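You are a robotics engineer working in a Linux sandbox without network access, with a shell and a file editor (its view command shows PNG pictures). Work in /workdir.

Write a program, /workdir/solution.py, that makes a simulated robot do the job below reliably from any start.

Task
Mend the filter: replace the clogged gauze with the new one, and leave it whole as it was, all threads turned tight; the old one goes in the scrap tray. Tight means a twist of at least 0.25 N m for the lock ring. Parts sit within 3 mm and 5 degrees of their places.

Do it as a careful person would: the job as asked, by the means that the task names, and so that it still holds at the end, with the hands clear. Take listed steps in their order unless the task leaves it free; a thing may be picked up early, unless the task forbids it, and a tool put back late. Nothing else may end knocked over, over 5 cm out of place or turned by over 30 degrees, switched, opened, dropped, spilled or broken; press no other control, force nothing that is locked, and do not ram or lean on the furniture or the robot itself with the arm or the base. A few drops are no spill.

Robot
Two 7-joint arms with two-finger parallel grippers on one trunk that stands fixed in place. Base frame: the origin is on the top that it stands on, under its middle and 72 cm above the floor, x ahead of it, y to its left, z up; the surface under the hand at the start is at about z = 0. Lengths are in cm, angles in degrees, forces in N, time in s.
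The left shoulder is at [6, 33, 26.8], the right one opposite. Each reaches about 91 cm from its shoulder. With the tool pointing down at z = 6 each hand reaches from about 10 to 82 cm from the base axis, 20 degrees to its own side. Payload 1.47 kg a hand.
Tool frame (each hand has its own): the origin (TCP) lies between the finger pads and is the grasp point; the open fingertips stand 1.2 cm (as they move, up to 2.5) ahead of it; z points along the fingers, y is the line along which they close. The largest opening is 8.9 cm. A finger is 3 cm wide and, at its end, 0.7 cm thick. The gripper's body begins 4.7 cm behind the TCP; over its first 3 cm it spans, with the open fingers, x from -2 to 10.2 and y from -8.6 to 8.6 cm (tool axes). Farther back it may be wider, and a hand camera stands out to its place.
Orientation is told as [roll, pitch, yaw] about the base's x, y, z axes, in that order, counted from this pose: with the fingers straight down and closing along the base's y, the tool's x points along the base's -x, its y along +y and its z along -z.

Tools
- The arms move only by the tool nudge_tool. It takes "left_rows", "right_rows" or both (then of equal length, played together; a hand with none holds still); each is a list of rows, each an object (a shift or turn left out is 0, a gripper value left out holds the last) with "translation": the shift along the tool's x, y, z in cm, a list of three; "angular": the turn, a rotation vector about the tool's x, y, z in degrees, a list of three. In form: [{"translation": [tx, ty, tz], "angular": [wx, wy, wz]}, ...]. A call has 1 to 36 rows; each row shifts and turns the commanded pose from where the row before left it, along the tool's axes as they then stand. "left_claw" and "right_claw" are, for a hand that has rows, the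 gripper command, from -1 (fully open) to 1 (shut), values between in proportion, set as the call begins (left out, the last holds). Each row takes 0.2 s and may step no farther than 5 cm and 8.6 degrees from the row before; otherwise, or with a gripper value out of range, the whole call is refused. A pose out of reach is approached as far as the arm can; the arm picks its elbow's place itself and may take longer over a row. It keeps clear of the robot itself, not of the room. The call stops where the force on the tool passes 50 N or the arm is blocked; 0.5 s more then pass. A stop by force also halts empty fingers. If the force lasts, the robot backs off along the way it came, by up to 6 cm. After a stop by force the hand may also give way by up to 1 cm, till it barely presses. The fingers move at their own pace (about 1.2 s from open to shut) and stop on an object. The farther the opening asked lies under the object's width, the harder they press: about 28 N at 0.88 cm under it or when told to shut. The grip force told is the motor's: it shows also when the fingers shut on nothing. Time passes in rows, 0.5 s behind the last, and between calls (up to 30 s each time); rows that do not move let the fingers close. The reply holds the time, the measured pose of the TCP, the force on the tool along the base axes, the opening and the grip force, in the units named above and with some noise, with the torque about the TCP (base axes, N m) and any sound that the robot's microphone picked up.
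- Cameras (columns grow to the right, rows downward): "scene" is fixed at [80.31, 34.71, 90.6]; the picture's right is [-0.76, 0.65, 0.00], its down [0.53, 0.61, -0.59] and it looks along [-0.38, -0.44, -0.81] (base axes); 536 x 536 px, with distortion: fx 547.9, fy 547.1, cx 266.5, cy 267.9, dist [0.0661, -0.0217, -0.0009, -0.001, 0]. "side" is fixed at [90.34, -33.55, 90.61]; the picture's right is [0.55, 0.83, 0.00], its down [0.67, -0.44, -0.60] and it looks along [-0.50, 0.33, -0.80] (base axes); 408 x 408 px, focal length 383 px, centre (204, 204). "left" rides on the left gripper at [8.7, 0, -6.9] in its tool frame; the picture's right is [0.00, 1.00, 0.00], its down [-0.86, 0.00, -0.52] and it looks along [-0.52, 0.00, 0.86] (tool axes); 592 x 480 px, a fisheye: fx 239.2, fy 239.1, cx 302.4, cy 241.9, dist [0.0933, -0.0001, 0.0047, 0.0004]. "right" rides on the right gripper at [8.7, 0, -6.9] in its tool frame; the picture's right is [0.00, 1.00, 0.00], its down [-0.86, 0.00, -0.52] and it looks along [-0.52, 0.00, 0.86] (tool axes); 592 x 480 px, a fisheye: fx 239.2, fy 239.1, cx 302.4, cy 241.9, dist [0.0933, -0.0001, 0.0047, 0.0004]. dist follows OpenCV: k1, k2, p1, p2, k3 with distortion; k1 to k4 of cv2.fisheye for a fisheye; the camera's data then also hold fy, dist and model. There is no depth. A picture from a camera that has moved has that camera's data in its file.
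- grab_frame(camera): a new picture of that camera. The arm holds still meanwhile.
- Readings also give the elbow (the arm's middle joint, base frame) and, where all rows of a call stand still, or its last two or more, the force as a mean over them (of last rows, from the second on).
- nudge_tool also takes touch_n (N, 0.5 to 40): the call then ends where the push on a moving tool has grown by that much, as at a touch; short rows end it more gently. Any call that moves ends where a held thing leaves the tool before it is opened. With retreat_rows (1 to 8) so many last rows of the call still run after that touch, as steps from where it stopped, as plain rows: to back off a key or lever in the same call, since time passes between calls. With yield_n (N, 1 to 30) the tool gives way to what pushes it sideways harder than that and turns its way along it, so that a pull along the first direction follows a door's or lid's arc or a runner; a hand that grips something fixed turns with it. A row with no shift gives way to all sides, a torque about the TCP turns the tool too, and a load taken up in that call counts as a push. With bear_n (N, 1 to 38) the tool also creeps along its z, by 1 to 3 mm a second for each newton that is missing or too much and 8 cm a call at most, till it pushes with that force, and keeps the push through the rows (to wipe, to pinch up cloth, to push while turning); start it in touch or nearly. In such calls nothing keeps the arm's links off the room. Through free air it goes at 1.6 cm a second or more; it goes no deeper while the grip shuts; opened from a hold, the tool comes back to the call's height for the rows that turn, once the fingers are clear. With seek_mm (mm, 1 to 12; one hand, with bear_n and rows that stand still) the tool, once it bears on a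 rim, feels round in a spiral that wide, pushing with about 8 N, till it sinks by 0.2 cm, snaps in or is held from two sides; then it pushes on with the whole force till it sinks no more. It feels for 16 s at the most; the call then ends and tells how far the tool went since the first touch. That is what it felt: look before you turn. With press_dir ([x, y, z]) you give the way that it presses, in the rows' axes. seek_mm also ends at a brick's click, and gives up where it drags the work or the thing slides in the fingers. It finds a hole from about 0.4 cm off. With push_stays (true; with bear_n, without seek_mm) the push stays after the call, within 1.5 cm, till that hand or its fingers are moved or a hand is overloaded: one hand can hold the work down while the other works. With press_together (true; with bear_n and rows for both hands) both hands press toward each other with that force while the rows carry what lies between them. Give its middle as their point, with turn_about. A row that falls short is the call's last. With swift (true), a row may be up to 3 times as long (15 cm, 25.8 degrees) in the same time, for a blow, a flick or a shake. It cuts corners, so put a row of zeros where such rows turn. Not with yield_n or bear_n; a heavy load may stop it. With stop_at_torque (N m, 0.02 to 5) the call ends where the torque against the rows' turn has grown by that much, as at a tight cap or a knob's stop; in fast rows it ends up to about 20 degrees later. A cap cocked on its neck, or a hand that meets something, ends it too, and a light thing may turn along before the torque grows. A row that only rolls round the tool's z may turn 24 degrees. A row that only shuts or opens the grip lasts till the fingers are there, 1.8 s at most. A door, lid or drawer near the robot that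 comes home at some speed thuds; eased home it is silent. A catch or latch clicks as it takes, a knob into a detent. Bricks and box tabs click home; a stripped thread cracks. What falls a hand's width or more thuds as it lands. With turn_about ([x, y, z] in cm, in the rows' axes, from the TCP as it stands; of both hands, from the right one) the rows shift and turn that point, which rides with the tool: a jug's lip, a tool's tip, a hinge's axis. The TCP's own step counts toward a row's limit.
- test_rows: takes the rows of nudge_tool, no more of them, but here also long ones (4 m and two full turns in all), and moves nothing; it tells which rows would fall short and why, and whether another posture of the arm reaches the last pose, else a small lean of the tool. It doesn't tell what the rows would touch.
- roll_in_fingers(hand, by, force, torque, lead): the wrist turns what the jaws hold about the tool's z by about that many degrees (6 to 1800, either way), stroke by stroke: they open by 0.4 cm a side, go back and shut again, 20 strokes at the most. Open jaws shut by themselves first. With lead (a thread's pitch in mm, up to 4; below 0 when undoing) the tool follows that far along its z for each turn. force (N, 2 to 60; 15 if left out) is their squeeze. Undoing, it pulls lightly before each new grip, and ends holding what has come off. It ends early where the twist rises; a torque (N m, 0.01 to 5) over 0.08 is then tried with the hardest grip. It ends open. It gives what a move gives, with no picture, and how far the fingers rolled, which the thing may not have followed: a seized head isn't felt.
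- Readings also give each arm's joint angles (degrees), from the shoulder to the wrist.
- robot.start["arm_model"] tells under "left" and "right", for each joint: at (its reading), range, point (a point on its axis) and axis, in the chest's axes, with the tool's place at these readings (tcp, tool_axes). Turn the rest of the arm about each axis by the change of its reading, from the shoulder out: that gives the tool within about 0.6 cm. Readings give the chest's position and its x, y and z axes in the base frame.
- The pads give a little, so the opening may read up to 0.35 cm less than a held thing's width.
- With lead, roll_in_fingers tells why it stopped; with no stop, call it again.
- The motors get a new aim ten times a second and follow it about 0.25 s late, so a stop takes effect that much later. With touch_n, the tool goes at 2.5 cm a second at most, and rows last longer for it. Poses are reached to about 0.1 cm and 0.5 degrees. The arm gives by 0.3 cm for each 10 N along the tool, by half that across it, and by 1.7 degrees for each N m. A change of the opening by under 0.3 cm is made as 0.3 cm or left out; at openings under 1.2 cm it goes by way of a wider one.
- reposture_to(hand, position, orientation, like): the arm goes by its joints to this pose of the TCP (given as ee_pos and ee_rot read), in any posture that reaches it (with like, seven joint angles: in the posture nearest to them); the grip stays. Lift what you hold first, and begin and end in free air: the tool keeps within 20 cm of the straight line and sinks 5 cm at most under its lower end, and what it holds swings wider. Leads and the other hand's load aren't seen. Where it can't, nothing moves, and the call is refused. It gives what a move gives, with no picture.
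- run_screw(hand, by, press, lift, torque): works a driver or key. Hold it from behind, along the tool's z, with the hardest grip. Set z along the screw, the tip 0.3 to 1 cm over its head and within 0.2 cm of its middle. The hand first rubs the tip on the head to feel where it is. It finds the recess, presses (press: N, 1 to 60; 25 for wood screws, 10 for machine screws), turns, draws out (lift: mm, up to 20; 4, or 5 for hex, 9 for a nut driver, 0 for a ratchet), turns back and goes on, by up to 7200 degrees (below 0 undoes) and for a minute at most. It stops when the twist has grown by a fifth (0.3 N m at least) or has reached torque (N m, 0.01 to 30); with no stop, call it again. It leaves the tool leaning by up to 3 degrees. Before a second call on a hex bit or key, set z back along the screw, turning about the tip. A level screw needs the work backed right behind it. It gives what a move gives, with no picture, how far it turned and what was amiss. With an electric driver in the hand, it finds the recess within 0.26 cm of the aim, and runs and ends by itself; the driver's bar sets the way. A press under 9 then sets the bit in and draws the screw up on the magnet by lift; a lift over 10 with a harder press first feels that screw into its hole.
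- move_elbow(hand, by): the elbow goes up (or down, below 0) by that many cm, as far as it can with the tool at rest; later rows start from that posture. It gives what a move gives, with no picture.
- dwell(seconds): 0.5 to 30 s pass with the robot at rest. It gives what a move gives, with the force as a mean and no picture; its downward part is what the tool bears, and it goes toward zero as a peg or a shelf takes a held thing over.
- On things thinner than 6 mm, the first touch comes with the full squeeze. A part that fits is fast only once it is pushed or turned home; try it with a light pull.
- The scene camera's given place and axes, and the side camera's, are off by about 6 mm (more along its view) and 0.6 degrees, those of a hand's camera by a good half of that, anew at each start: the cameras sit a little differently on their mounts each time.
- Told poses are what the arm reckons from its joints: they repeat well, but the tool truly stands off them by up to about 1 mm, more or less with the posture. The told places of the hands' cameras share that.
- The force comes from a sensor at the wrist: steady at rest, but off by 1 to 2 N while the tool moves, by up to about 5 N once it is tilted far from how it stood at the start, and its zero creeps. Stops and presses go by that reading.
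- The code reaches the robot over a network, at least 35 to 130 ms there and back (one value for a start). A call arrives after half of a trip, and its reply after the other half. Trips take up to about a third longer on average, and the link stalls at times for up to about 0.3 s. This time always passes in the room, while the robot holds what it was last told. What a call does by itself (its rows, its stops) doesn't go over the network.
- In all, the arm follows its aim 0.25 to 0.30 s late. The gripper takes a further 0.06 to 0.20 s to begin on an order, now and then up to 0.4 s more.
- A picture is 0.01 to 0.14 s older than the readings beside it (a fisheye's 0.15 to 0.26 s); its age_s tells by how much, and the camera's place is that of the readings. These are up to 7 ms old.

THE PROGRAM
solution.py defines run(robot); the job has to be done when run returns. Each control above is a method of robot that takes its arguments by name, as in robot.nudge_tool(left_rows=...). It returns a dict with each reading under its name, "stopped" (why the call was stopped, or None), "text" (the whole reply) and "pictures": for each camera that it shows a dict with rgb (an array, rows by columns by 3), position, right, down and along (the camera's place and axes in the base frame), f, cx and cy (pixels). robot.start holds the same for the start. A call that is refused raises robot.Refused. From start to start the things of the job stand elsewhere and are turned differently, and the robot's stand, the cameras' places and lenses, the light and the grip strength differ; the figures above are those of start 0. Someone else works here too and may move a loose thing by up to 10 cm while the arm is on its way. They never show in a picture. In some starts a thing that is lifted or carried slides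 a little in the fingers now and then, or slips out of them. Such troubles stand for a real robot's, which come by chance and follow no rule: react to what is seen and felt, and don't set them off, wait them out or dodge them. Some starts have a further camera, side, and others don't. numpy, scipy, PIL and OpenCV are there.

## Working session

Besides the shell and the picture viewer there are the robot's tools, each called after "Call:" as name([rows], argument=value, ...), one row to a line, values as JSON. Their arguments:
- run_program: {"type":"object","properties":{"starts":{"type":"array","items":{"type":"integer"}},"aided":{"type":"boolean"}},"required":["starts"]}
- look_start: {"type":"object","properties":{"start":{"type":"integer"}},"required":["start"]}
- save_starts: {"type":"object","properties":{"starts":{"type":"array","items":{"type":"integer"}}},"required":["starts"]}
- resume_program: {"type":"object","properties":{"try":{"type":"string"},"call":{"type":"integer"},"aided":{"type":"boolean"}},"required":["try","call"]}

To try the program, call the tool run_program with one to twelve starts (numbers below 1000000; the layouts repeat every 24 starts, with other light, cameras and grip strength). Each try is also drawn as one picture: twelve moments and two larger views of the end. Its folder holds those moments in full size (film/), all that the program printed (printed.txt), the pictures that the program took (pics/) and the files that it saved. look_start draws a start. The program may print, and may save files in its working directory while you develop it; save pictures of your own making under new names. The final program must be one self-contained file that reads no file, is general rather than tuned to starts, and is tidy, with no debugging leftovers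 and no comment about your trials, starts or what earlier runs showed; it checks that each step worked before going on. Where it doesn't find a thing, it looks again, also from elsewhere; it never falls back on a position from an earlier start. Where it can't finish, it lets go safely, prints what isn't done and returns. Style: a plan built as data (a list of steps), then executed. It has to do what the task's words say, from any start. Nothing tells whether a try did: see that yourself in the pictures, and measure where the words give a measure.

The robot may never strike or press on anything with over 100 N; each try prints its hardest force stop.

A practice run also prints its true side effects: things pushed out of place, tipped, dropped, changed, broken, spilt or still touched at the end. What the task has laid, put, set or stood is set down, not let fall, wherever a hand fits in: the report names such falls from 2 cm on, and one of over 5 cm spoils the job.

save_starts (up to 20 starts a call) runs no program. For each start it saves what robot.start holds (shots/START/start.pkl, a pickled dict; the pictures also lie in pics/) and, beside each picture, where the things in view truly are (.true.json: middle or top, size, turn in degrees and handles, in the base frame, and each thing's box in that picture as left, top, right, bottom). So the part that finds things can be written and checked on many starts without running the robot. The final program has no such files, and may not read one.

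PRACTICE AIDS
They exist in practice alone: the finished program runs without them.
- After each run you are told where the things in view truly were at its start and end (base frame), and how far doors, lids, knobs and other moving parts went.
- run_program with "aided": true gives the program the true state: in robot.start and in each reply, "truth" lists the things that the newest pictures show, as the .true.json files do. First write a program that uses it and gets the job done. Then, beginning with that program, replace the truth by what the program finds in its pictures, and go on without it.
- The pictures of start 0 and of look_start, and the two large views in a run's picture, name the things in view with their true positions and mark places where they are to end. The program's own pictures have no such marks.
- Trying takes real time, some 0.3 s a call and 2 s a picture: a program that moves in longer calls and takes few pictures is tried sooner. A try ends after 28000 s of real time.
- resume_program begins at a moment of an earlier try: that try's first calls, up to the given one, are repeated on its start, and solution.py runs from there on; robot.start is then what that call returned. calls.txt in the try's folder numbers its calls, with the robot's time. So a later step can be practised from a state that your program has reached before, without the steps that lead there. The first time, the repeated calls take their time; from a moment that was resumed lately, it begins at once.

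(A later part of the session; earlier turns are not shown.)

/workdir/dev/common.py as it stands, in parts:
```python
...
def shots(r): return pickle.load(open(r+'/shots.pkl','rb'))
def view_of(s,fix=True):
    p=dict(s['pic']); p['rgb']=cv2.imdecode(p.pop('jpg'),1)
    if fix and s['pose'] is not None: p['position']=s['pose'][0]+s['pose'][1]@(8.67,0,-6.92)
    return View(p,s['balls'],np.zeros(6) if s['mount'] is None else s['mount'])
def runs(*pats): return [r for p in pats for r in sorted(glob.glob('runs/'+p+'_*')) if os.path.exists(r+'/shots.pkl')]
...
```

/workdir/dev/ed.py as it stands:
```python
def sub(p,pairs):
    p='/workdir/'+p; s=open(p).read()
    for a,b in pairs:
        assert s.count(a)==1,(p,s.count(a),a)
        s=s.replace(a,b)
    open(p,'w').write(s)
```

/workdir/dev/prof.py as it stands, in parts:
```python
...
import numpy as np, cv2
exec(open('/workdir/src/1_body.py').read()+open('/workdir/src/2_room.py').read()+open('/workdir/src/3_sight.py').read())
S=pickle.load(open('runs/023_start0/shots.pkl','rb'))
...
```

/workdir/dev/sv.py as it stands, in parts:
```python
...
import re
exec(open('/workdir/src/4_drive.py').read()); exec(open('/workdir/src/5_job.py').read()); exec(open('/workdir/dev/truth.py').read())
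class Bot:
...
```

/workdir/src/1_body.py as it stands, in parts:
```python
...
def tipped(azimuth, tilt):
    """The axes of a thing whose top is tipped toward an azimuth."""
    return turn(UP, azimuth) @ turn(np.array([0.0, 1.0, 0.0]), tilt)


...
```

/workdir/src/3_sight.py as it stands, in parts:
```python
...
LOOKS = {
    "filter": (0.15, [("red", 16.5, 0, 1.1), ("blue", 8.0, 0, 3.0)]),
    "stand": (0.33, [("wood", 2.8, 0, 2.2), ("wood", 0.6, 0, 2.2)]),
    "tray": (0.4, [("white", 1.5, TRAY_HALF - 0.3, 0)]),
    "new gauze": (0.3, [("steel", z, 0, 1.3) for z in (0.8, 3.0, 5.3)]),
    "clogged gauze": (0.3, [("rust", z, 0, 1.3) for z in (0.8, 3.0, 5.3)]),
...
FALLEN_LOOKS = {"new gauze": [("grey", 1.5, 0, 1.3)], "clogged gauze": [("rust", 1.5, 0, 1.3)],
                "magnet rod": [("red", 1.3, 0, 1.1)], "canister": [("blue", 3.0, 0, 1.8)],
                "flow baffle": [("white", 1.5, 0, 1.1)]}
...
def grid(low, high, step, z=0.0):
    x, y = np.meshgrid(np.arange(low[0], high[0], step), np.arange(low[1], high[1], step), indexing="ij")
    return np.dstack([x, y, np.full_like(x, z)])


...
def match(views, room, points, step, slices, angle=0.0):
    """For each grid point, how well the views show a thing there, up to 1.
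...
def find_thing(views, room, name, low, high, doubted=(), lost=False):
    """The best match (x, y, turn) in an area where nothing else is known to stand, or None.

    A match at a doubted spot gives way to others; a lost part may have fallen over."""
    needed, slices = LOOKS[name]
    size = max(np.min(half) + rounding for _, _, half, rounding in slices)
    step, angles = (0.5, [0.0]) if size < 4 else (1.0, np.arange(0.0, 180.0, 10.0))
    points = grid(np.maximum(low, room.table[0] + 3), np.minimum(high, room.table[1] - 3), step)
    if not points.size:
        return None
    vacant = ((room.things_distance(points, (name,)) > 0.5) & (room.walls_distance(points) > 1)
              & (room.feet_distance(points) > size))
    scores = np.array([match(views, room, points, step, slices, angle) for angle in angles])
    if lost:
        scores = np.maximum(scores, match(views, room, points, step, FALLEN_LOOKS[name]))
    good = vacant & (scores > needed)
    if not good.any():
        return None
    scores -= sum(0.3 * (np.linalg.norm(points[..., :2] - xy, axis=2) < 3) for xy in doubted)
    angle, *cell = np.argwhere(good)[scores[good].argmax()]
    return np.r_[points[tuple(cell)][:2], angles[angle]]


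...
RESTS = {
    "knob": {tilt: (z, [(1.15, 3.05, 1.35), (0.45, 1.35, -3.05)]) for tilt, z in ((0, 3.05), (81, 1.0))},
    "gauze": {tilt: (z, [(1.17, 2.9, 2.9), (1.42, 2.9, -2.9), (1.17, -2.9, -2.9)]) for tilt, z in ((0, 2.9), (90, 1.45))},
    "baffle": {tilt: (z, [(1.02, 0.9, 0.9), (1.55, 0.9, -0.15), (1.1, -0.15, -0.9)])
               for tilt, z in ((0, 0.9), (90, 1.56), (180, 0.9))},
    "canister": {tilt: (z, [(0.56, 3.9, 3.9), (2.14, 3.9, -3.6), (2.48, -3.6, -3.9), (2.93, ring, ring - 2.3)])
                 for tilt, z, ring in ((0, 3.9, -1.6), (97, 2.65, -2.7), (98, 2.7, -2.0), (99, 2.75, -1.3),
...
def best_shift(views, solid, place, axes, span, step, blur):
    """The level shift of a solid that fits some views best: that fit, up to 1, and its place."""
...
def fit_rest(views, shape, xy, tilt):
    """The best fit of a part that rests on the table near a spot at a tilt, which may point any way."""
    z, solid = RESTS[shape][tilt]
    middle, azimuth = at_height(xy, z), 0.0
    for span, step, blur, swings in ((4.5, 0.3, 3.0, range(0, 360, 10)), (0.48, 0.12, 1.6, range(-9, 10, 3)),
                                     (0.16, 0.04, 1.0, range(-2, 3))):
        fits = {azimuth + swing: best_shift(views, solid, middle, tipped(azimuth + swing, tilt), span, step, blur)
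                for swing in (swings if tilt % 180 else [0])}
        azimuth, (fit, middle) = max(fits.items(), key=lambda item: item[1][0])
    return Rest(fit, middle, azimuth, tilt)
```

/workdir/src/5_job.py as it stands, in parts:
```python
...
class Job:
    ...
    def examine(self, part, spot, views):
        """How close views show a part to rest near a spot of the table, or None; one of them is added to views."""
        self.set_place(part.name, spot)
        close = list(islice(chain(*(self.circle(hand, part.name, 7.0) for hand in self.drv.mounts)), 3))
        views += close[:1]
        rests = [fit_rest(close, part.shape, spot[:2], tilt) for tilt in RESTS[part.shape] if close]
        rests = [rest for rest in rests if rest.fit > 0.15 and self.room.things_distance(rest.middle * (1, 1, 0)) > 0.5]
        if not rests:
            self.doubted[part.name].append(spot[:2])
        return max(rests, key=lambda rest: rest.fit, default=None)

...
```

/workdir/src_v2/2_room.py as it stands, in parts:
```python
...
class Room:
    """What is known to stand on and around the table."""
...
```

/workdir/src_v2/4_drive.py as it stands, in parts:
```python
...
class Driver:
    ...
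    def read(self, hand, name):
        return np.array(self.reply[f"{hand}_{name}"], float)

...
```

View /workdir/view/a.png

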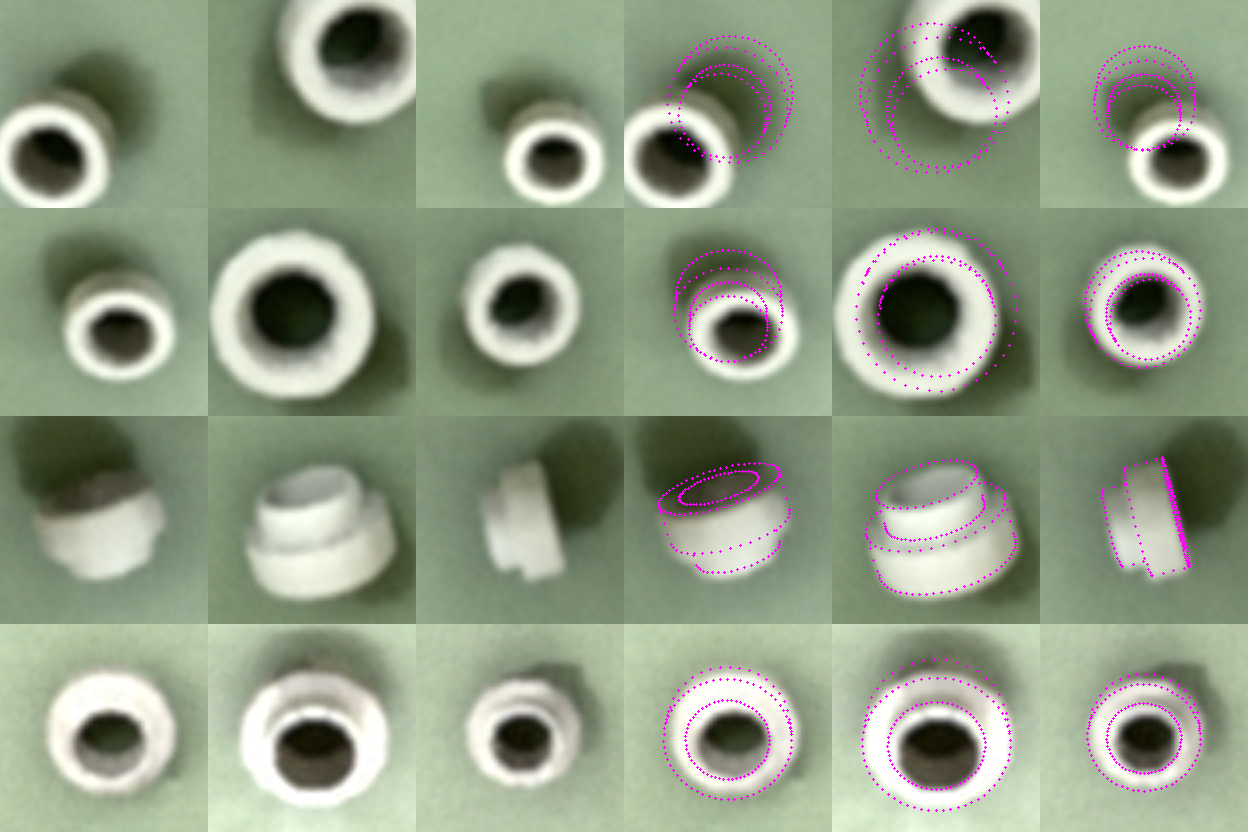

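```bash
cd /workdir && cat > /tmp/e.py <<'EOF'
exec(open('dev/ed.py').read())
sub('src/3_sight.py',[
('''    "baffle": {tilt: (z, [(1.02, 0.9, 0.9), (1.55, 0.9, -0.15), (1.1, -0.15, -0.9)])
               for tilt, z in ((0, 0.9), (90, 1.56), (180, 0.9))},
''','''    "baffle": {0: (0.9, [(1.02, 0.9, 0.9), (1.53, 0.9, -0.15)]),
               90: (1.56, [(1.02, 0.9, 0.9), (1.55, 0.9, -0.15), (1.1, -0.15, -0.9)]),
               180: (0.9, [(0.85, -0.9, -0.9), (1.53, 0.9, -0.15)])},
'''),
])
sub('src/5_job.py',[
('''        rests = [fit_rest(close, part.shape, spot[:2], tilt) for tilt in RESTS[part.shape] if close]
''','''        near = find_thing(close, self.room, part.name, spot[:2] - 8, spot[:2] + 8, lost=True) if close else None
        rests = [] if near is None else [fit_rest(close, part.shape, near[:2], tilt) for tilt in RESTS[part.shape]]
'''),
])
EOF
python3 /tmp/e.py; cat > /tmp/v.py <<'EOF'
exec(open('dev/common.py').read())
room=Room([(0,0),(6,33),(6,-33)]); room.table=np.array([[-30,-80],[70,80.]])
NM={'baffle':['flow baffle'],'knob':['magnet rod'],'canister':['canister'],'gauze':['new gauze','clogged gauze']}
_ft=find_thing
for r in runs('050','049'):
    S=shots(r)
    for i,s in enumerate(S):
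        if s['kind']=='rest':
            V=[view_of(x) for x in S[i+1-s['count']:i+1]]; xy=s['xy']
            out=[]
            for nm in NM[s['shape']]:
                near=find_thing(V,room,nm,xy-8,xy+8,lost=True)
                pts=grid(xy-8,xy+8,0.5)
                out.append((near is not None and near[:2].round(1).tolist(),'%.2f %.2f'%(match(V,room,pts,0.5,LOOKS[nm][1]).max(),match(V,room,pts,0.5,FALLEN_LOOKS[nm]).max())))
                if s['shape']=='baffle' and near is not None: out.append([round(float(fit_rest(V,'baffle',near[:2],k).fit),2) for k in (0,180)])
            print(r[5:],s['n'],s['shape'],xy,out,[(t['centre'],t['tilt']) for t in s['truth'] if t['name'].endswith(NM[s['shape']][0][-5:])])
k=0
for r in runs('042','050'):
    for s in shots(r):
        if s['kind']=='measure' and s['place']=='flow baffle' and s['shape']=='baffle' and s['found'] is not None and k<14:
            k+=1; print([round(float(fit_rest([view_of(s)],'baffle',s['found'],t).fit),2) for t in (0,180)],end=' ')
EOF
python3 /tmp/v.py
```

```text
050_start11 108 knob [24.  -6.5] [([24.0, -6.5], '0.20 0.62')] [([25.5, -5.1, 1.0], 81)]
050_start11 288 canister [ 25.5 -11.5] [([26.0, -9.5], '0.27 0.52')] [([26.6, -10.8, 2.8], 85)]
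050_start11 384 baffle [  8.  -11.5] [(False, '0.00 0.00')] [([16.1, 2.5, 0.9], 0)]
050_start11 458 baffle [  6.5 -41. ] [(False, '0.64 0.73')] []
050_start11 490 baffle [ 23. -54.] [(False, '0.00 0.00')] []
050_start11 524 baffle [  3.  -46.5] [(False, '0.45 0.69')] []
050_start2 124 knob [ 44.  -27.5] [([43.5, -28.5], '0.46 0.67')] [([42.8, -30.3, 1.0], 81)]
050_start2 321 canister [51.  0.] [([51.0, 0.5], '0.21 0.56')] [([52.4, 0.2, 2.9], 90)]
050_start2 428 baffle [51.5 -1. ] [([43.5, 6.5], '0.81 0.79'), [0.11, 0.1]] []
050_start2 487 gauze [ 51.5 -27. ] [([45.0, -19.5], '0.21 0.45'), ([52.5, -27.0], '0.74 0.76')] []
050_start2 576 gauze [ 53.91 -16.66] [(False, '0.09 0.12'), ([54.9, -16.2], '0.69 0.71')] []
050_start2 658 gauze [ 43.5 -34.5] [([43.5, -34.0], '0.43 0.72'), (False, '0.14 0.06')] []
050_start2 694 gauze [ 24.46 -43.66] [([24.5, -40.2], '0.57 0.03'), (False, '0.00 0.00')] []
050_start2 752 gauze [  5.32 -43.28] [(False, '0.45 0.71'), (False, '0.00 0.00')] []
050_start2 783 gauze [  0.   -48.28] [(False, '0.07 0.00'), (False, '0.00 0.00')] []
050_start7 119 knob [21. -8.] [([20.5, -8.5], '0.26 0.73')] [([19.3, -9.8, 1.0], 81)]
050_start7 205 knob [22.13 -7.92] [([22.1, -8.9], '0.71 0.34')] [([22.4, -8.9, 3.1], 0)]
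050_start7 348 canister [21.5 -9.5] [([21.5, -10.0], '0.17 0.57')] [([21.9, -7.6, 2.7], 99)]
050_start7 393 canister [ 27. -14.] [([27.0, -14.0], '0.27 0.56')] [([28.0, -11.8, 2.7], 100)]
050_start7 443 canister [ 26.5 -11.5] [([27.0, -11.5], '0.27 0.58')] [([25.8, -11.0, 2.8], 101)]
050_start7 535 baffle [ -8. -18.] [([-2.5, -21.0], '0.45 0.35'), [0.49, 0.37]] [([-2.5, -20.8, 0.9], 0)]
050_start7 560 baffle [ -8. -18.] [([-2.5, -21.0], '0.48 0.37'), [0.51, 0.43]] [([-2.5, -20.8, 0.9], 0)]
050_start7 630 baffle [ -3.5 -13.5] [([-3.5, -14.0], '0.60 0.75'), [0.16, 0.17]] [([-4.0, -14.0, 1.6], 90)]
050_start7 731 gauze [ 0.5 18. ] [(False, '0.07 0.00'), ([0.5, 17.5], '0.67 0.73')] [([13.3, -3.6, 2.9], 0), ([-0.8, 17.3, 1.5], 90)]
050_start7 874 gauze [  1.5 -15.5] [([-0.5, -18.0], '0.38 0.69'), (False, '0.12 0.00')] [([0.6, -17.1, 1.5], 90), ([20.8, 33.9, 3.3], 180)]
049_start2 118 knob [ 51.5  -26.44] [([52.5, -25.9], '0.65 0.75')] [([51.8, -23.9, 1.0], 81)]
049_start2 317 canister [ 49.05 -31.91] [([47.0, -32.9], '0.36 0.72')] [([49.2, -33.8, 2.8], 101)]
049_start2 410 baffle [47.66 -0.58] [([45.2, 6.9], '0.57 0.61'), [0.08, 0.06]] [([47.8, -0.7, 0.9], 0)]
049_start2 475 gauze [ 36.98 -30.18] [(False, '0.24 0.14'), ([36.0, -30.2], '0.62 0.73')] [([39.8, -47.0, 2.9], 0), ([37.9, -30.2, 1.5], 90)]
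049_start2 501 gauze [ 38.89 -29.98] [([46.4, -31.5], '0.52 0.35'), ([39.4, -30.0], '0.62 0.74')] [([39.8, -47.0, 2.9], 0), ([37.9, -30.2, 1.5], 90)]
049_start2 529 gauze [ 37.24 -29.94] [([44.7, -31.4], '0.36 0.15'), ([36.2, -30.4], '0.61 0.75')] [([39.8, -47.0, 2.9], 0), ([37.9, -30.2, 1.5], 90)]
049_start2 556 gauze [ 36.15 -30.3 ] [(False, '0.11 0.18'), ([36.2, -30.3], '0.53 0.75')] [([39.8, -47.0, 2.9], 0), ([37.9, -30.2, 1.5], 90)]
049_start2 585 gauze [ 38.11 -30.22] [([45.6, -30.7], '0.63 0.25'), ([36.1, -30.2], '0.66 0.76')] [([39.8, -47.0, 2.9], 0), ([37.9, -30.2, 1.5], 90)]
049_start2 612 gauze [ 36.2  -30.05] [(False, '0.15 0.23'), ([36.7, -30.0], '0.58 0.72')] [([39.8, -47.0, 2.9], 0), ([37.9, -30.2, 1.5], 90)]
049_start7 119 knob [22.48 -6.08] [([22.5, -7.1], '0.29 0.71')] [([20.8, -8.4, 1.0], 81)]
049_start7 306 canister [ 20.51 -11.  ] [([20.5, -11.0], '0.20 0.52')] [([21.4, -8.9, 2.8], 100)]
049_start7 332 canister [ 20.59 -10.98] [([20.6, -11.0], '0.17 0.62')] [([21.4, -8.9, 2.8], 100)]
049_start7 367 canister [ 20.56 -10.99] [([20.6, -11.0], '0.19 0.55')] [([21.4, -8.9, 2.8], 100)]
[0.54, 0.43] [0.53, 0.41] [0.55, 0.42] [0.53, 0.42] [0.49, 0.39] [0.49, 0.42] [0.47, 0.37] [0.5, 0.38] [0.5, 0.41] [0.53, 0.43] [0.54, 0.44] [0.53, 0.42] [0.53, 0.42] [0.51, 0.43] 
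```

```bash
cd /workdir && sed -i 's/vacant = ((room.things_distance(points, (name,)) > 0.5)/vacant = ((room.things_distance(points, (name,)) > 1)/' src/3_sight.py && cat > /tmp/v.py <<'EOF'
exec(open('dev/common.py').read())
for r in runs('050_start2'[:3],'049'):
    S=shots(r)
    for i,s in enumerate(S):
        if s['kind']=='rest' and s['shape']=='baffle' and s['n'] in (428,410):
            V=[view_of(x) for x in S[i+1-s['count']:i+1]]; xy=s['xy']
            print(r,[round(float(fit_rest(V,'baffle',xy,k).fit),2) for k in (0,180)],[[round(float(fit_rest([v],'baffle',xy,k).fit),2) for k in (0,180)] for v in V])
EOF
python3 /tmp/v.py; grep -n "baffle" runs/050_start2/log.txt | tail -5 | cut -c1-200
```

```text
runs/050_start2 [0.36, 0.35] [[0.43, 0.51], [0.34, 0.44], [0.4, 0.49]]
runs/049_start2 [0.44, 0.36] [[0.51, 0.42], [0.49, 0.39], [0.54, 0.44]]
117:#405 t733 measure filter baffle expected [ 41.1  -15.02] 13.9 true None error None found None score 0.34
121:   rest baffle tilt 0 fit 0.38 [52.02 -0.82  0.9 ] 0.0 cpu 0 []
122:   rest baffle tilt 90 fit 0.08 [46.48 -3.34  1.56] 218.0 cpu 6 []
123:   rest baffle tilt 180 fit 0.27 [51.9 -0.7  0.9] 0.0 cpu 0 []
124:#428 t761 rest flow baffle [51.5 -1. ] Rest(fit=np.float32(0.38358015), middle=array([52.02, -0.82,  0.9 ]), azimuth=0.0, tilt=0)
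```

```bash
cd /workdir && cat > /tmp/e.py <<'EOF'
exec(open('dev/ed.py').read())
sub('src/3_sight.py',[
('''        azimuth, (fit, middle) = max(fits.items(), key=lambda item: item[1][0])
''','''        azimuth, (_, middle) = max(fits.items(), key=lambda item: item[1][0])
    fit = np.mean([best_shift([view], solid, middle, tipped(azimuth, tilt), 0.24, 0.04, 1.0)[0] for view in views])
'''),
])
EOF
python3 /tmp/e.py; cat > /tmp/v.py <<'EOF'
exec(open('dev/common.py').read())
for r in runs(sys.argv[1]):
    S=shots(r)
    for i,s in enumerate(S):
        if s['kind']=='rest' and s['n'] not in (529,556,585,612,332,367,535):
            V=[view_of(x) for x in S[i+1-s['count']:i+1]]; xy=s['xy'] if s['n']!=560 else np.array([-2.5,-21])
            F=[fit_rest(V,s['shape'],xy,k) for k in RESTS[s['shape']]]; R=max(F,key=lambda f:f.fit)
            T=[(t['centre'],t['tilt']) for t in s['truth'] if np.linalg.norm(np.array(t.get('centre',[99,99])[:2])-R.middle[:2])<3 and 'ring' not in t['name']]
            print(r[5:],s['n'],s['shape'],{f.tilt:round(float(f.fit),2) for f in F},R.middle,R.azimuth,T,flush=True)
EOF
export OMP_NUM_THREADS=1; (python3 /tmp/v.py 050 > /tmp/a.txt & python3 /tmp/v.py 049 > /tmp/b.txt; wait); cat /tmp/a.txt /tmp/b.txt
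```

```text
050_start11 108 knob {0: 0.09, 81: 0.29} [25.5  -5.08  1.  ] 219.0 [([25.5, -5.1, 1.0], 81)]
050_start11 288 canister {0: 0.09, 97: 0.21, 98: 0.23, 99: 0.22, 101: 0.13, 90: 0.23, 86: 0.32} [ 26.56 -10.78   2.8 ] 216.0 [([26.6, -10.8, 2.8], 85)]
050_start11 384 baffle {0: 0.1, 90: 0.08, 180: 0.09} [ 11.48 -13.8    0.9 ] 0.0 []
050_start11 458 baffle {0: 0.08, 90: 0.19, 180: 0.1} [  4.8  -39.1    1.56] 267.0 []
050_start11 490 baffle {0: 0.01, 90: 0.01, 180: 0.01} [ 21.96 -50.26   1.56] 350.0 []
050_start11 524 baffle {0: 0.02, 90: 0.05, 180: 0.02} [  5.36 -41.36   1.56] 307.0 []
050_start2 124 knob {0: 0.16, 81: 0.27} [ 42.54 -30.2    1.  ] 71.0 [([42.8, -30.3, 1.0], 81)]
050_start2 321 canister {0: 0.08, 97: 0.18, 98: 0.22, 99: 0.15, 101: 0.14, 90: 0.27, 86: 0.32} [52.26  0.22  2.8 ] 298.0 [([52.4, 0.2, 2.9], 90)]
050_start2 428 baffle {0: 0.39, 90: 0.09, 180: 0.47} [51.98 -0.74  0.9 ] 0.0 []
050_start2 487 gauze {0: 0.15, 90: 0.48} [ 51.3  -27.34   1.45] 20.0 []
050_start2 576 gauze {0: 0.6, 90: 0.14} [ 54.85 -16.4    2.9 ] 0.0 []
050_start2 658 gauze {0: 0.13, 90: 0.27} [ 44.38 -35.66   1.45] 301.0 []
050_start2 694 gauze {0: 0.14, 90: 0.19} [ 25.02 -39.24   1.45] 97.0 []
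050_start2 752 gauze {0: 0.05, 90: 0.09} [  1.36 -41.84   1.45] 68.0 []
050_start2 783 gauze {0: 0.02, 90: 0.02} [ -2.02 -46.44   1.45] 335.0 []
050_start7 119 knob {0: 0.08, 81: 0.25} [19.36 -9.92  1.  ] 45.0 [([19.3, -9.8, 1.0], 81)]
050_start7 205 knob {0: 0.41, 81: 0.1} [22.35 -8.78  3.05] 0.0 [([22.4, -8.9, 3.1], 0)]
050_start7 348 canister {0: 0.12, 97: 0.26, 98: 0.27, 99: 0.33, 101: 0.25, 90: 0.14, 86: 0.13} [21.88 -7.58  2.75] 110.0 [([21.9, -7.6, 2.7], 99)]
050_start7 393 canister {0: 0.07, 97: 0.25, 98: 0.26, 99: 0.33, 101: 0.26, 90: 0.18, 86: 0.2} [ 27.94 -11.68   2.75] 104.0 [([28.0, -11.8, 2.7], 100)]
050_start7 443 canister {0: 0.11, 97: 0.26, 98: 0.27, 99: 0.26, 101: 0.34, 90: 0.27, 86: 0.21} [ 25.9  -10.98   2.8 ] 207.0 [([25.8, -11.0, 2.8], 101)]
050_start7 560 baffle {0: 0.56, 90: 0.17, 180: 0.45} [ -2.54 -20.86   0.9 ] 0.0 [([-2.5, -20.8, 0.9], 0)]
050_start7 630 baffle {0: 0.2, 90: 0.31, 180: 0.19} [ -3.96 -13.96   1.56] 165.0 [([-4.0, -14.0, 1.6], 90)]
050_start7 731 gauze {0: 0.15, 90: 0.44} [-0.82 17.28  1.45] 2.0 [([-0.8, 17.3, 1.5], 90)]
050_start7 874 gauze {0: 0.09, 90: 0.35} [  0.66 -17.1    1.45] 214.0 [([0.6, -17.1, 1.5], 90)]
049_start2 118 knob {0: 0.2, 81: 0.3} [ 51.68 -24.02   1.  ] 288.0 [([51.8, -23.9, 1.0], 81)]
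049_start2 317 canister {0: 0.09, 97: 0.22, 98: 0.27, 99: 0.25, 101: 0.27, 90: 0.22, 86: 0.19} [ 49.69 -34.77   2.7 ] 301.0 [([49.2, -33.8, 2.8], 101)]
049_start2 410 baffle {0: 0.51, 90: 0.16, 180: 0.42} [47.92 -0.7   0.9 ] 0.0 [([47.8, -0.7, 0.9], 0)]
049_start2 475 gauze {0: 0.11, 90: 0.43} [ 37.84 -30.22   1.45] 3.0 [([37.9, -30.2, 1.5], 90)]
049_start2 501 gauze {0: 0.1, 90: 0.43} [ 37.83 -30.28   1.45] 184.0 [([37.9, -30.2, 1.5], 90)]
049_start7 119 knob {0: 0.07, 81: 0.25} [20.72 -8.34  1.  ] 42.0 [([20.8, -8.4, 1.0], 81)]
049_start7 306 canister {0: 0.1, 97: 0.16, 98: 0.24, 99: 0.28, 101: 0.27, 90: 0.17, 86: 0.16} [21.29 -9.06  2.75] 101.0 [([21.4, -8.9, 2.8], 100)]
```

```bash
cd /workdir && sed -i 's/if rest.fit > 0.15 and/if rest.fit > 0.2 and/' src/5_job.py && python3 dev/fake.py 15 3 17 && sh dev/build.sh dev/aid.py
```

```text
The filter is mended.
15 | | | r2.5 r3.5 | r3.0 | l2.7 | l3.0 l6.2 | l2.5 l4.7 | L20 r4.2 r2.8 | r0.1 r0.9* | l4.7 l2.5 | l5.6 l2.5 | l2.7 | l3.5* | l2.5* l3.1 | swings 77 17s
The filter is mended.
3 | | | L-25 r10.7 r1.6 | r4.0 | l3.2 | l2.7 l3.4 | l4.5 l5.3 | r2.2 r7.1 | l3.6 l4.5 | l4.8 l4.5 | l4.1 l3.4 | l3.2 | l8.7 | L-25 r1.6 r10.7 | swings 64 13s
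The filter is mended.
17 | | | L55 l5.0 l0.8** | l3.5* | r2.7 | r3.1 r3.8 | r3.1 r2.9 | l1.4* l3.2 | L20 l2.0 l4.2 | r2.9 r3.1 | r3.8 r3.1 | r2.7 | r3.4* | L55 l0.8** l5.0 | swings 79 16s
```

Call:
run_program(starts=[87,75,89,84,93,86,97,79,94,76,92,83], aided=true)

```text
start 87: the simulator could not run this start; take another

start 75: the program ran to its end; ended at 884 s after 536 calls; force stops 0; side effects: none; picture: runs/051_start75/film.png
truly, at the start (base frame, cm): gauze middle [30.5, -31.3, 2.9], turned 86.0 degrees; filter canister middle [21.0, -15.0, 11.3], turned 90.0 degrees; magnet rod middle [21.0, -15.0, 13.9], turned 90.0 degrees; lock ring middle [21.0, -15.0, 7.3], turned 90.0 degrees; scrap top [16.9, 11.7, 0.4], turned 94.0 degrees; magnet stand middle [17.0, -39.0, 1.5], turned 90.0 degrees
truly, at the end (base frame, cm): gauze middle [21.0, -15.1, 9.9], turned 41.0 degrees; filter canister middle [21.0, -15.1, 11.3], turned 118.0 degrees; magnet rod middle [21.0, -15.0, 13.9], turned 91.0 degrees; lock ring middle [21.0, -15.0, 7.3], turned 168.0 degrees; clogged gauze middle [17.0, 11.9, 3.3], turned 90.0 degrees; scrap top [16.9, 11.7, 0.4], turned 94.0 degrees
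The filter is mended.
calls 536 t 884 cpu 33

start 89: the program ran to its end; ended at 1083 s after 680 calls; force stops 0; side effects: none; picture: runs/051_start89/film.png
truly, at the start (base frame, cm): gauze middle [4.2, 49.7, 2.9], turned 86.0 degrees; filter canister middle [9.0, 15.0, 11.3], turned -90.0 degrees; magnet rod middle [9.0, 15.0, 13.9], turned -90.0 degrees; lock ring middle [9.0, 15.0, 7.3], turned -90.0 degrees; scrap top [2.7, -16.7, 0.4], turned -125.0 degrees; leaflet middle [38.3, -2.2, 13.3], turned -107.0 degrees; magnet stand middle [13.0, 39.0, 1.5], turned -90.0 degrees
truly, at the end (base frame, cm): gauze middle [4.2, 49.7, 2.9], turned 86.0 degrees; filter canister middle [9.0, 15.0, 11.3], turned -90.0 degrees; magnet rod middle [9.0, 14.9, 13.9], turned -111.0 degrees; lock ring middle [9.0, 15.0, 7.3], turned -90.0 degrees; scrap top [2.7, -16.7, 0.4], turned -125.0 degrees
Trouble with the step 'put the magnet rod in its stand': the magnet rod does not go in.
Trouble with the step 'put the magnet rod in its stand': the magnet rod does not go in.
SLID inhand magnet rod lean 55.0 off [-0.19  0.02  0.5 ] tilt 1 width 2.36 force 25.5 call 221
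SLID inhand magnet rod lean 55.0 off [-0.24  0.04  0.46] tilt 1 width 2.36 force 26.0 call 234
Trouble with the step 'put the magnet rod in its stand': the magnet rod does not go in.
Trouble with the step 'put the magnet rod in its stand': the magnet rod does not go in.
Trouble with the step 'put the magnet rod in its stand': the magnet rod does not go in.
Trouble with the step 'put the magnet rod in its stand': the magnet rod does not go in.
Trouble with the step 'put the magnet rod in its stand': the magnet rod does not go in.
Not done: put the magnet rod in its stand; break the lock ring loose; run the lock ring off; set the canister and ring aside; set the flow baffle aside; put the clogged gauze in the scrap tray; fit the new gauze; fit the flow baffle; fit the canister and ring; run the lock ring on; tighten the lock ring; fit the magnet rod; take the hands away.
calls 680 t 1082 cpu 39

start 84: the program ran to its end; ended at 885 s after 530 calls; force stops 0; side effects: none; picture: runs/051_start84/film.png
truly, at the start (base frame, cm): gauze middle [21.0, -4.9, 2.9], turned -67.0 degrees; filter canister middle [16.0, 20.0, 11.3], turned 90.0 degrees; magnet rod middle [16.0, 20.0, 13.9], turned 90.0 degrees; lock ring middle [16.0, 20.0, 7.3], turned 90.0 degrees; scrap top [18.4, 45.7, 0.4], turned 72.0 degrees; scrap tray middle [18.4, 45.7, 1.3], turned 72.0 degrees
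truly, at the end (base frame, cm): gauze middle [16.1, 20.0, 9.9], turned -142.0 degrees; flow baffle middle [16.0, 20.0, 13.0], turned 0.0 degrees; filter canister middle [16.0, 20.1, 11.3], turned 89.0 degrees; magnet rod middle [16.0, 20.0, 13.9], turned 92.0 degrees; lock ring middle [16.0, 20.0, 7.3], turned -172.0 degrees; clogged gauze middle [18.1, 44.8, 3.3], turned 170.0 degrees; scrap top [18.4, 45.7, 0.4], turned 72.0 degrees
The filter is mended.
calls 530 t 885 cpu 32

start 93: the program ran to its end; ended at 1017 s after 581 calls; force stops 0; side effects: none; picture: runs/051_start93/film.png
truly, at the start (base frame, cm): gauze middle [3.4, -16.8, 2.9], turned 86.0 degrees; filter canister middle [6.0, 15.0, 11.3], turned 90.0 degrees; magnet rod middle [6.0, 15.0, 13.9], turned 90.0 degrees; lock ring middle [6.0, 15.0, 7.3], turned 90.0 degrees; scrap top [1.0, 50.0, 0.4], turned 103.0 degrees
truly, at the end (base frame, cm): gauze middle [6.0, 15.0, 9.9], turned 116.0 degrees; filter canister middle [6.0, 15.1, 11.3], turned 72.0 degrees; magnet rod middle [6.0, 15.1, 13.9], turned 100.0 degrees; lock ring middle [6.0, 15.0, 7.3], turned -149.0 degrees; clogged gauze middle [1.0, 50.0, 3.3], turned -88.0 degrees; scrap top [1.0, 50.0, 0.4], turned 103.0 degrees; scrap tray middle [1.0, 50.0, 1.3], turned 103.0 degrees
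The filter is mended.
calls 581 t 1017 cpu 44

start 86: the program ran to its end; ended at 1399 s after 911 calls; force stops 0; side effects: none; picture: runs/051_start86/film.png
truly, at the start (base frame, cm): gauze middle [21.9, -28.6, 2.9], turned -142.0 degrees; filter canister middle [11.0, 15.0, 11.3], turned 90.0 degrees; magnet rod middle [11.0, 15.0, 13.9], turned 90.0 degrees; lock ring middle [11.0, 15.0, 7.3], turned 90.0 degrees; scrap top [9.1, 50.0, 0.4], turned 60.0 degrees
truly, at the end (base frame, cm): gauze middle [11.1, 15.0, 9.9], turned 128.0 degrees; flow baffle middle [11.0, 14.9, 13.0], turned -105.0 degrees; filter canister middle [11.0, 15.0, 11.3], turned 88.0 degrees; magnet rod middle [11.1, 15.0, 13.9], turned 83.0 degrees; lock ring middle [11.0, 15.0, 7.3], turned -103.0 degrees; clogged gauze middle [9.0, 50.0, 3.3], turned -116.0 degrees; scrap top [9.1, 50.0, 0.4], turned 60.0 degrees; scrap tray middle [9.1, 50.0, 1.3], turned 60.0 degrees
Trouble with the step 'put the clogged gauze in the scrap tray': the clogged gauze is not seen upright where it was put.
Trouble with the step 'put the clogged gauze in the scrap tray': the clogged gauze is not found.
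Trouble with the step 'put the clogged gauze in the scrap tray': the clogged gauze is not found.
Trouble with the step 'put the clogged gauze in the scrap tray': the clogged gauze is not found.
Trouble with the step 'put the clogged gauze in the scrap tray': the clogged gauze is not found.
Trouble with the step 'put the clogged gauze in the scrap tray': the clogged gauze is not found.
The filter is mended.
calls 911 t 1398 cpu 76

start 97: the program ran to its end; ended at 1006 s after 612 calls; force stops 0; side effects: none; picture: runs/051_start97/film.png
truly, at the start (base frame, cm): gauze middle [1.8, 22.9, 2.9], turned 109.0 degrees; filter canister middle [9.0, -15.0, 11.3], turned -90.0 degrees; magnet rod middle [9.0, -15.0, 13.9], turned -90.0 degrees; lock ring middle [9.0, -15.0, 7.3], turned -90.0 degrees; scrap top [15.5, -47.1, 0.4], turned -90.0 degrees; leaflet middle [35.1, -24.2, 13.3], turned -83.0 degrees; scrap tray middle [15.5, -47.1, 1.3], turned -90.0 degrees
truly, at the end (base frame, cm): gauze middle [9.1, -15.0, 9.9], turned -161.0 degrees; filter canister middle [9.1, -15.0, 11.3], turned -85.0 degrees; magnet rod middle [9.0, -15.0, 13.9], turned -76.0 degrees; lock ring middle [9.0, -15.0, 7.3], turned 98.0 degrees; clogged gauze middle [15.0, -47.8, 3.3], turned 158.0 degrees; scrap top [15.5, -47.1, 0.4], turned -90.0 degrees; scrap tray middle [15.5, -47.1, 1.3], turned -90.0 degrees
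The filter is mended.
calls 612 t 1006 cpu 37

start 79: the program ran to its end; ended at 856 s after 511 calls; force stops 0; side effects: none; picture: runs/051_start79/film.png
truly, at the start (base frame, cm): gauze middle [13.3, -3.6, 2.9], turned -60.0 degrees; filter canister middle [16.0, 10.0, 11.3], turned 90.0 degrees; magnet rod middle [16.0, 10.0, 13.9], turned 90.0 degrees; lock ring middle [16.0, 10.0, 7.3], turned 90.0 degrees; scrap top [21.5, 33.7, 0.4], turned 104.0 degrees
truly, at the end (base frame, cm): gauze middle [16.0, 10.0, 9.9], turned 60.0 degrees; filter canister middle [16.0, 9.9, 11.3], turned -31.0 degrees; magnet rod middle [16.1, 9.9, 13.9], turned -159.0 degrees; lock ring middle [16.0, 10.0, 7.3], turned -101.0 degrees; clogged gauze middle [20.9, 34.0, 3.3], turned -106.0 degrees; scrap top [21.5, 33.7, 0.4], turned 104.0 degrees
SLID inhand flow baffle lean 0.0 off [-0.1   0.04 -0.06] tilt 3 width 3.12 force 18.2 call 238
SLID inhand flow baffle lean 0.0 off [-0.02  0.05 -0.06] tilt 3 width 3.12 force 17.7 call 242
The filter is mended.
calls 511 t 856 cpu 32

start 94: the program ran to its end; ended at 917 s after 536 calls; force stops 0; side effects: none; picture: runs/051_start94/film.png
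truly, at the start (base frame, cm): gauze middle [30.0, 4.1, 2.9], turned -32.0 degrees; filter canister middle [16.0, 20.0, 11.3], turned 90.0 degrees; magnet rod middle [16.0, 20.0, 13.9], turned 90.0 degrees; lock ring middle [16.0, 20.0, 7.3], turned 90.0 degrees; scrap top [20.8, 41.4, 0.4], turned 97.0 degrees; scrap tray middle [20.8, 41.4, 1.3], turned 97.0 degrees; magnet stand middle [12.0, -4.0, 1.5], turned 90.0 degrees
truly, at the end (base frame, cm): gauze middle [16.1, 20.0, 9.9], turned 118.0 degrees; flow baffle middle [16.1, 20.1, 13.0], turned 89.0 degrees; filter canister middle [16.0, 20.0, 11.3], turned 56.0 degrees; magnet rod middle [16.0, 20.1, 13.9], turned 90.0 degrees; lock ring middle [16.0, 20.0, 7.3], turned -143.0 degrees; clogged gauze middle [21.1, 41.1, 3.3], turned 154.0 degrees; scrap top [20.8, 41.4, 0.4], turned 97.0 degrees
The filter is mended.
calls 536 t 917 cpu 32

start 76: the program ran to its end; ended at 992 s after 594 calls; force stops 0; side effects: none; picture: runs/051_start76/film.png
truly, at the start (base frame, cm): gauze middle [34.3, 9.5, 2.9], turned -62.0 degrees; filter canister middle [21.0, 25.0, 11.3], turned 90.0 degrees; magnet rod middle [21.0, 25.0, 13.9], turned 90.0 degrees; lock ring middle [21.0, 25.0, 7.3], turned 90.0 degrees; scrap top [21.6, 52.0, 0.4], turned 83.0 degrees; scrap tray middle [21.6, 52.0, 1.3], turned 83.0 degrees; magnet stand middle [17.0, 1.0, 1.5], turned 90.0 degrees
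truly, at the end (base frame, cm): gauze middle [20.9, 25.0, 9.9], turned -107.0 degrees; flow baffle middle [20.9, 25.0, 13.0], turned 14.0 degrees; filter canister middle [21.0, 25.0, 11.3], turned -86.0 degrees; magnet rod middle [20.9, 25.0, 13.9], turned -155.0 degrees; lock ring middle [21.0, 25.0, 7.3], turned 39.0 degrees; clogged gauze middle [21.1, 52.0, 3.3], turned -113.0 degrees; scrap top [21.6, 52.0, 0.4], turned 83.0 degrees
SLID inhand magnet rod lean 0.0 off [-0.07 -0.01  1.18] tilt 1 width 2.35 force 15.4 call 546
Trouble with the step 'fit the magnet rod': the part has slipped from the right hand.
The filter is mended.
calls 594 t 992 cpu 38

start 92: the program ran to its end; ended at 977 s after 574 calls; force stops 0; side effects: none; picture: runs/051_start92/film.png
truly, at the start (base frame, cm): gauze middle [22.1, -3.3, 2.9], turned -66.0 degrees; filter canister middle [11.0, 10.0, 11.3], turned 90.0 degrees; magnet rod middle [11.0, 10.0, 13.9], turned 90.0 degrees; lock ring middle [11.0, 10.0, 7.3], turned 90.0 degrees; scrap top [11.2, 49.0, 0.4], turned 96.0 degrees
truly, at the end (base frame, cm): gauze middle [11.0, 10.0, 9.9], turned -67.0 degrees; filter canister middle [11.0, 10.1, 11.3], turned -64.0 degrees; magnet rod middle [11.1, 10.0, 13.9], turned 83.0 degrees; lock ring middle [11.0, 10.0, 7.3], turned -123.0 degrees; clogged gauze middle [10.9, 48.9, 3.3], turned -163.0 degrees; scrap top [11.2, 49.0, 0.4], turned 96.0 degrees; scrap tray middle [11.2, 49.0, 1.3], turned 96.0 degrees
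The filter is mended.
calls 574 t 976 cpu 38

start 83: the program ran to its end; ended at 837 s after 495 calls; force stops 0; side effects: none; picture: runs/051_start83/film.png
truly, at the start (base frame, cm): gauze middle [37.0, -37.7, 2.9], turned 18.0 degrees; filter canister middle [41.0, -5.0, 11.3], turned 90.0 degrees; magnet rod middle [41.0, -5.0, 13.9], turned 90.0 degrees; lock ring middle [41.0, -5.0, 7.3], turned 90.0 degrees; scrap top [47.5, 28.9, 0.4], turned 92.0 degrees; leaflet middle [23.8, 26.8, 13.3], turned 94.0 degrees; magnet stand middle [37.0, -29.0, 1.5], turned 90.0 degrees; scrap tray middle [47.5, 28.9, 1.3], turned 92.0 degrees
truly, at the end (base frame, cm): gauze middle [41.0, -5.0, 9.9], turned 169.0 degrees; flow baffle middle [41.0, -4.9, 13.0], turned 34.0 degrees; filter canister middle [41.1, -5.0, 11.3], turned -73.0 degrees; magnet rod middle [41.1, -4.9, 13.9], turned -55.0 degrees; lock ring middle [41.0, -5.0, 7.3], turned -110.0 degrees; clogged gauze middle [47.0, 29.1, 3.3], turned 179.0 degrees; scrap top [47.5, 28.9, 0.4], turned 92.0 degrees
The filter is mended.
calls 495 t 836 cpu 30
```

```bash
cd /workdir && sed 's/np.float32//; s/np.float64//; s/array//g' runs/051_start89/log.txt | cut -c1-170 | sed -n '/STEP put the magnet/,$p' | head -48; echo; sed 's/np.float32//; s/np.float64//; s/array//g' runs/051_start86/log.txt | cut -c1-170 | sed -n '/STEP put the clogged/,/STEP fit the new/p' | grep "measure\|put\|STEP\|tray"; grep -h "put magnet rod" runs/04[0-2]_start17/log.txt runs/04[0-2]_start41/log.txt | head
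```

```text
#65 t115 STEP put the magnet rod in its stand
   #67 posture off [  29.   -1.   26.  101.    6.   78. -122.] [ 15.  -0. -15.   0.  -0.  -0.   0.]
   took left option 0.0 slack 4.8 [  45.  -12.  -17.  132.   22.  108. -153.] strain 48
#76 t140 measure filter knob expected [ 8.97 15.06] 16.9 true [ 9.  15.  16.9  0. ] error [0.05 0.08] found [ 9.05 15.08] score 0.39
#76 t140 hold left magnet rod 55.0 0
   took left option 45.0 slack 0.8 [  53.  -70.  -86.  132.  -29.  115. -125.] strain 211
#97 inhand magnet rod lean 55.0 off [-0.02 -0.01  0.16] tilt 1 width 2.39 force 26.0
#97 t168 measure stand stand expected [13. 39.] 3.0 true [13. 39.  3.  0.] error [0.06 0.1 ] found [13.06 39.1 ] score 0.46
   took left option 0.0 slack 4.9 [  46.  -12.  -18.  132.   22.  108. -153.] strain 48
#116 inhand magnet rod lean 55.0 off [-0.02 -0.04  0.07] tilt 0 width 2.39 force 26.3
#116 t205 measure filter canister expected [ 8.97 15.06] 15.2 true [ 9.  15.  15.2  0. ] error [0.03 0.02] found [ 9.03 15.02] score 0.45
#126 t223 put magnet rod [0. 0.] 0.0 short 0.93
#130 t232 press magnet rod 0.06 [ 0.3 -0.4  0.6]
#136 t240 measure filter knob expected [ 8.97 15.06] 16.9 true [ 9.  15.  16.9  0. ] error [-0.03  0.  ] found [ 8.97 15.  ] score 0.41
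#136 t240 STEP put the magnet rod in its stand
   took left option 30.0 slack 2.3 [  49.  -40.  -40.  150.   18.   99. -128.] strain 58
#140 t246 measure filter knob expected [ 8.97 15.06] 16.9 true [ 9.  15.  16.9  0. ] error [-0.01  0.02] found [ 8.99 15.02] score 0.42
#140 t246 hold left magnet rod 55.0 0
   took left option 45.0 slack 0.9 [  53.  -70.  -86.  132.  -29.  115. -125.] strain 212
#155 inhand magnet rod lean 55.0 off [0.01 0.01 0.05] tilt 0 width 2.36 force 26.6
#155 t268 measure stand stand expected [13.06 39.1 ] 3.0 true [13. 39.  3.  0.] error [0.08 0.1 ] found [13.08 39.1 ] score 0.45
   took left option -165.0 slack 2.1 [110. -15.  25. 134. -22. 107. 150.] strain 49
#173 inhand magnet rod lean 55.0 off [-0.02  0.03  0.03] tilt 0 width 2.36 force 26.3
#173 t310 measure filter canister expected [ 8.97 15.06] 15.2 true [ 9.  15.  15.2  0. ] error [-0.17 -0.06] found [ 8.83 14.94] score 0.43
#184 t325 put magnet rod [0. 0.] 0.0 short 4.24
#193 t340 put magnet rod [0.13 0.  ] 0.0 short 0.65
#197 t349 press magnet rod 0.04 [ 0.  -0.1  0.5]
#203 t356 measure filter knob expected [ 8.97 15.06] 16.9 true [ 9.  15.1 16.9  0. ] error [-0.11 -0.18] found [ 8.89 14.92] score 0.38
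#203 t356 STEP put the magnet rod in its stand
   took left option -180.0 slack 3.6 [136. -23.  11. 142. -25. 107. 148.] strain 61
#207 t362 measure filter knob expected [ 8.97 15.06] 16.9 true [ 9.  15.1 16.9  0. ] error [-0.17  0.  ] found [ 8.83 15.1 ] score 0.33
#207 t362 hold left magnet rod 55.0 0
   took left option 45.0 slack 0.9 [  53.  -70.  -86.  132.  -29.  116. -125.] strain 212
#221 inhand magnet rod lean 55.0 off [-0.19  0.02  0.5 ] tilt 1 width 2.36 force 25.5
#221 t387 measure stand stand expected [13.08 39.1 ] 3.0 true [13. 39.  3.  0.] error [0.06 0.14] found [13.06 39.14] score 0.45
   took left option 0.0 slack 4.9 [  46.  -12.  -18.  132.   22.  108. -152.] strain 48
#234 inhand magnet rod lean 55.0 off [-0.24  0.04  0.46] tilt 1 width 2.36 force 26.0
#234 t418 measure filter canister expected [ 8.97 15.06] 15.2 true [ 9.  15.  15.2  0. ] error [0.07 0.06] found [ 9.07 15.06] score 0.45
#241 t429 put magnet rod [0. 0.] 0.0 short 4.69
#254 t449 put magnet rod [0.13 0.  ] 0.0 short 0.47
#258 t458 press magnet rod 0.07 [-0.1 -0.4  0.5]
#264 t464 measure filter knob expected [ 8.97 15.06] 16.9 true [ 9.  15.1 16.9  0. ] error [-0.05  0.02] found [ 8.95 15.12] score 0.41
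#264 t464 STEP put the magnet rod in its stand
   took left option 15.0 slack 4.3 [  44.  -22.  -26.  141.   22.  105. -144.] strain 55
#268 t471 measure filter knob expected [ 8.97 15.06] 16.9 true [ 9.  15.1 16.9  0. ] error [-0.03  0.  ] found [ 8.97 15.1 ] score 0.41
#268 t471 hold left magnet rod 55.0 0
   took left option 45.0 slack 0.9 [  53.  -70.  -86.  132.  -29.  115. -125.] strain 212
#281 inhand magnet rod lean 55.0 off [ 0.02 -0.02 -0.  ] tilt 0 width 2.39 force 26.5

#296 t452 STEP put the clogged gauze in the scrap tray
#307 t472 measure filter gauze expected [11.1 15. ] 12.8 true [11.  15.  12.8  0. ] error [ 0.   -0.08] found [11.   14.92] score 0.48
#325 t498 measure tray None expected [ 9. 50.] 0.4 true [ 9.1 50.   2.5  0. ] error [-0.1  0. ] found [ 9. 50.] score 0.00
#338 t516 put clogged gauze [0. 0.] 0.0 short 0.0
#344 t522 measure tray gauze expected [ 9. 50.] 6.199999999999999 true [ 9.  50.   6.2  0. ] error None found None score 0.59
#344 t522 STEP put the clogged gauze in the scrap tray
#354 t538 measure filter gauze expected [11.1 15. ] 12.8 true [ 9.  50.   6.2  0. ] error None found None score 0.06
#362 t553 measure tray gauze expected [ 9. 50.] 6.199999999999999 true [ 9.  50.   6.2  0. ] error None found None score 0.59
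#398 t600 STEP put the clogged gauze in the scrap tray
#410 t619 measure filter gauze expected [11.1 15. ] 12.8 true [ 9.  50.   6.2  0. ] error None found None score 0.19
#418 t634 measure tray gauze expected [ 9. 50.] 6.199999999999999 true [ 9.  50.   6.2  0. ] error None found None score 0.56
#453 t685 STEP put the clogged gauze in the scrap tray
#466 t708 measure filter gauze expected [11.1 15. ] 12.8 true [ 9.  50.   6.2  0. ] error None found None score 0.07
#474 t722 measure tray gauze expected [ 9. 50.] 6.199999999999999 true [ 9.  50.   6.2  0. ] error None found None score 0.58
#508 t762 STEP put the clogged gauze in the scrap tray
#519 t779 measure filter gauze expected [11.1 15. ] 12.8 true [ 9.  50.   6.2  0. ] error None found None score 0.21
#527 t793 measure tray gauze expected [ 9. 50.] 6.199999999999999 true [ 9.  50.   6.2  0. ] error None found None score 0.57
#561 t841 STEP put the clogged gauze in the scrap tray
#573 t866 measure filter gauze expected [11.1 15. ] 12.8 true [ 9.  50.   6.2  0. ] error None found None score 0.06
#581 t881 measure tray gauze expected [ 9. 50.] 6.199999999999999 true [ 9.  50.   6.2  0. ] error None found None score 0.59
#619 t930 STEP put the clogged gauze in the scrap tray
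#634 t955 measure filter gauze expected [11.1 15. ] 12.8 true [ 9.  50.   6.2  0. ] error None found None score 0.03
#642 t969 measure tray gauze expected [ 9. 50.] 6.199999999999999 true [ 9.  50.   6.2  0. ] error [0. 0.] found [ 9. 50.] score 0.58
#642 t969 STEP fit the new gauzegrep: runs/04[0-2]_start17/log.txt: No such file or directory
grep: runs/04[0-2]_start41/log.txt: No such file or directory
```

```bash
cd /workdir && sed -n '96,108p' runs/051_start89/calls.txt | cut -c1-260; ls runs | grep -E "start(17|41|65)$"; for r in $(ls -d runs/*_start17 runs/*_start41); do echo $r; grep -h -A3 "measure stand stand" $r/log.txt 2>/dev/null| head -4 | cut -c1-150; done
```

```text
96 168.0 s dwell
97 168.1 s grab_frame
98 169.7 s nudge_tool
99 172.3 s nudge_tool
100 173.1 s nudge_tool
101 174.2 s dwell
102 175.1 s nudge_tool
103 176.1 s dwell
104 177.0 s nudge_tool
105 178.1 s dwell
106 178.9 s nudge_tool
107 180.0 s dwell
108 180.9 s nudge_tool
034_start41
runs/034_start41
#87 t142 measure stand stand expected [13.5 39. ] 3.0 true [13. 39.  3.  0.] error [0.12 0.02] found [13.12 39.02] score 0.45
#93 t152 put magnet rod [0. 0.] short 1.62
#101 t168 put magnet rod [0.13 0.  ] short 1.98
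#107 t182 put magnet rod [0.07 0.11] short 1.54ls: cannot access 'runs/*_start17': No such file or directory
```

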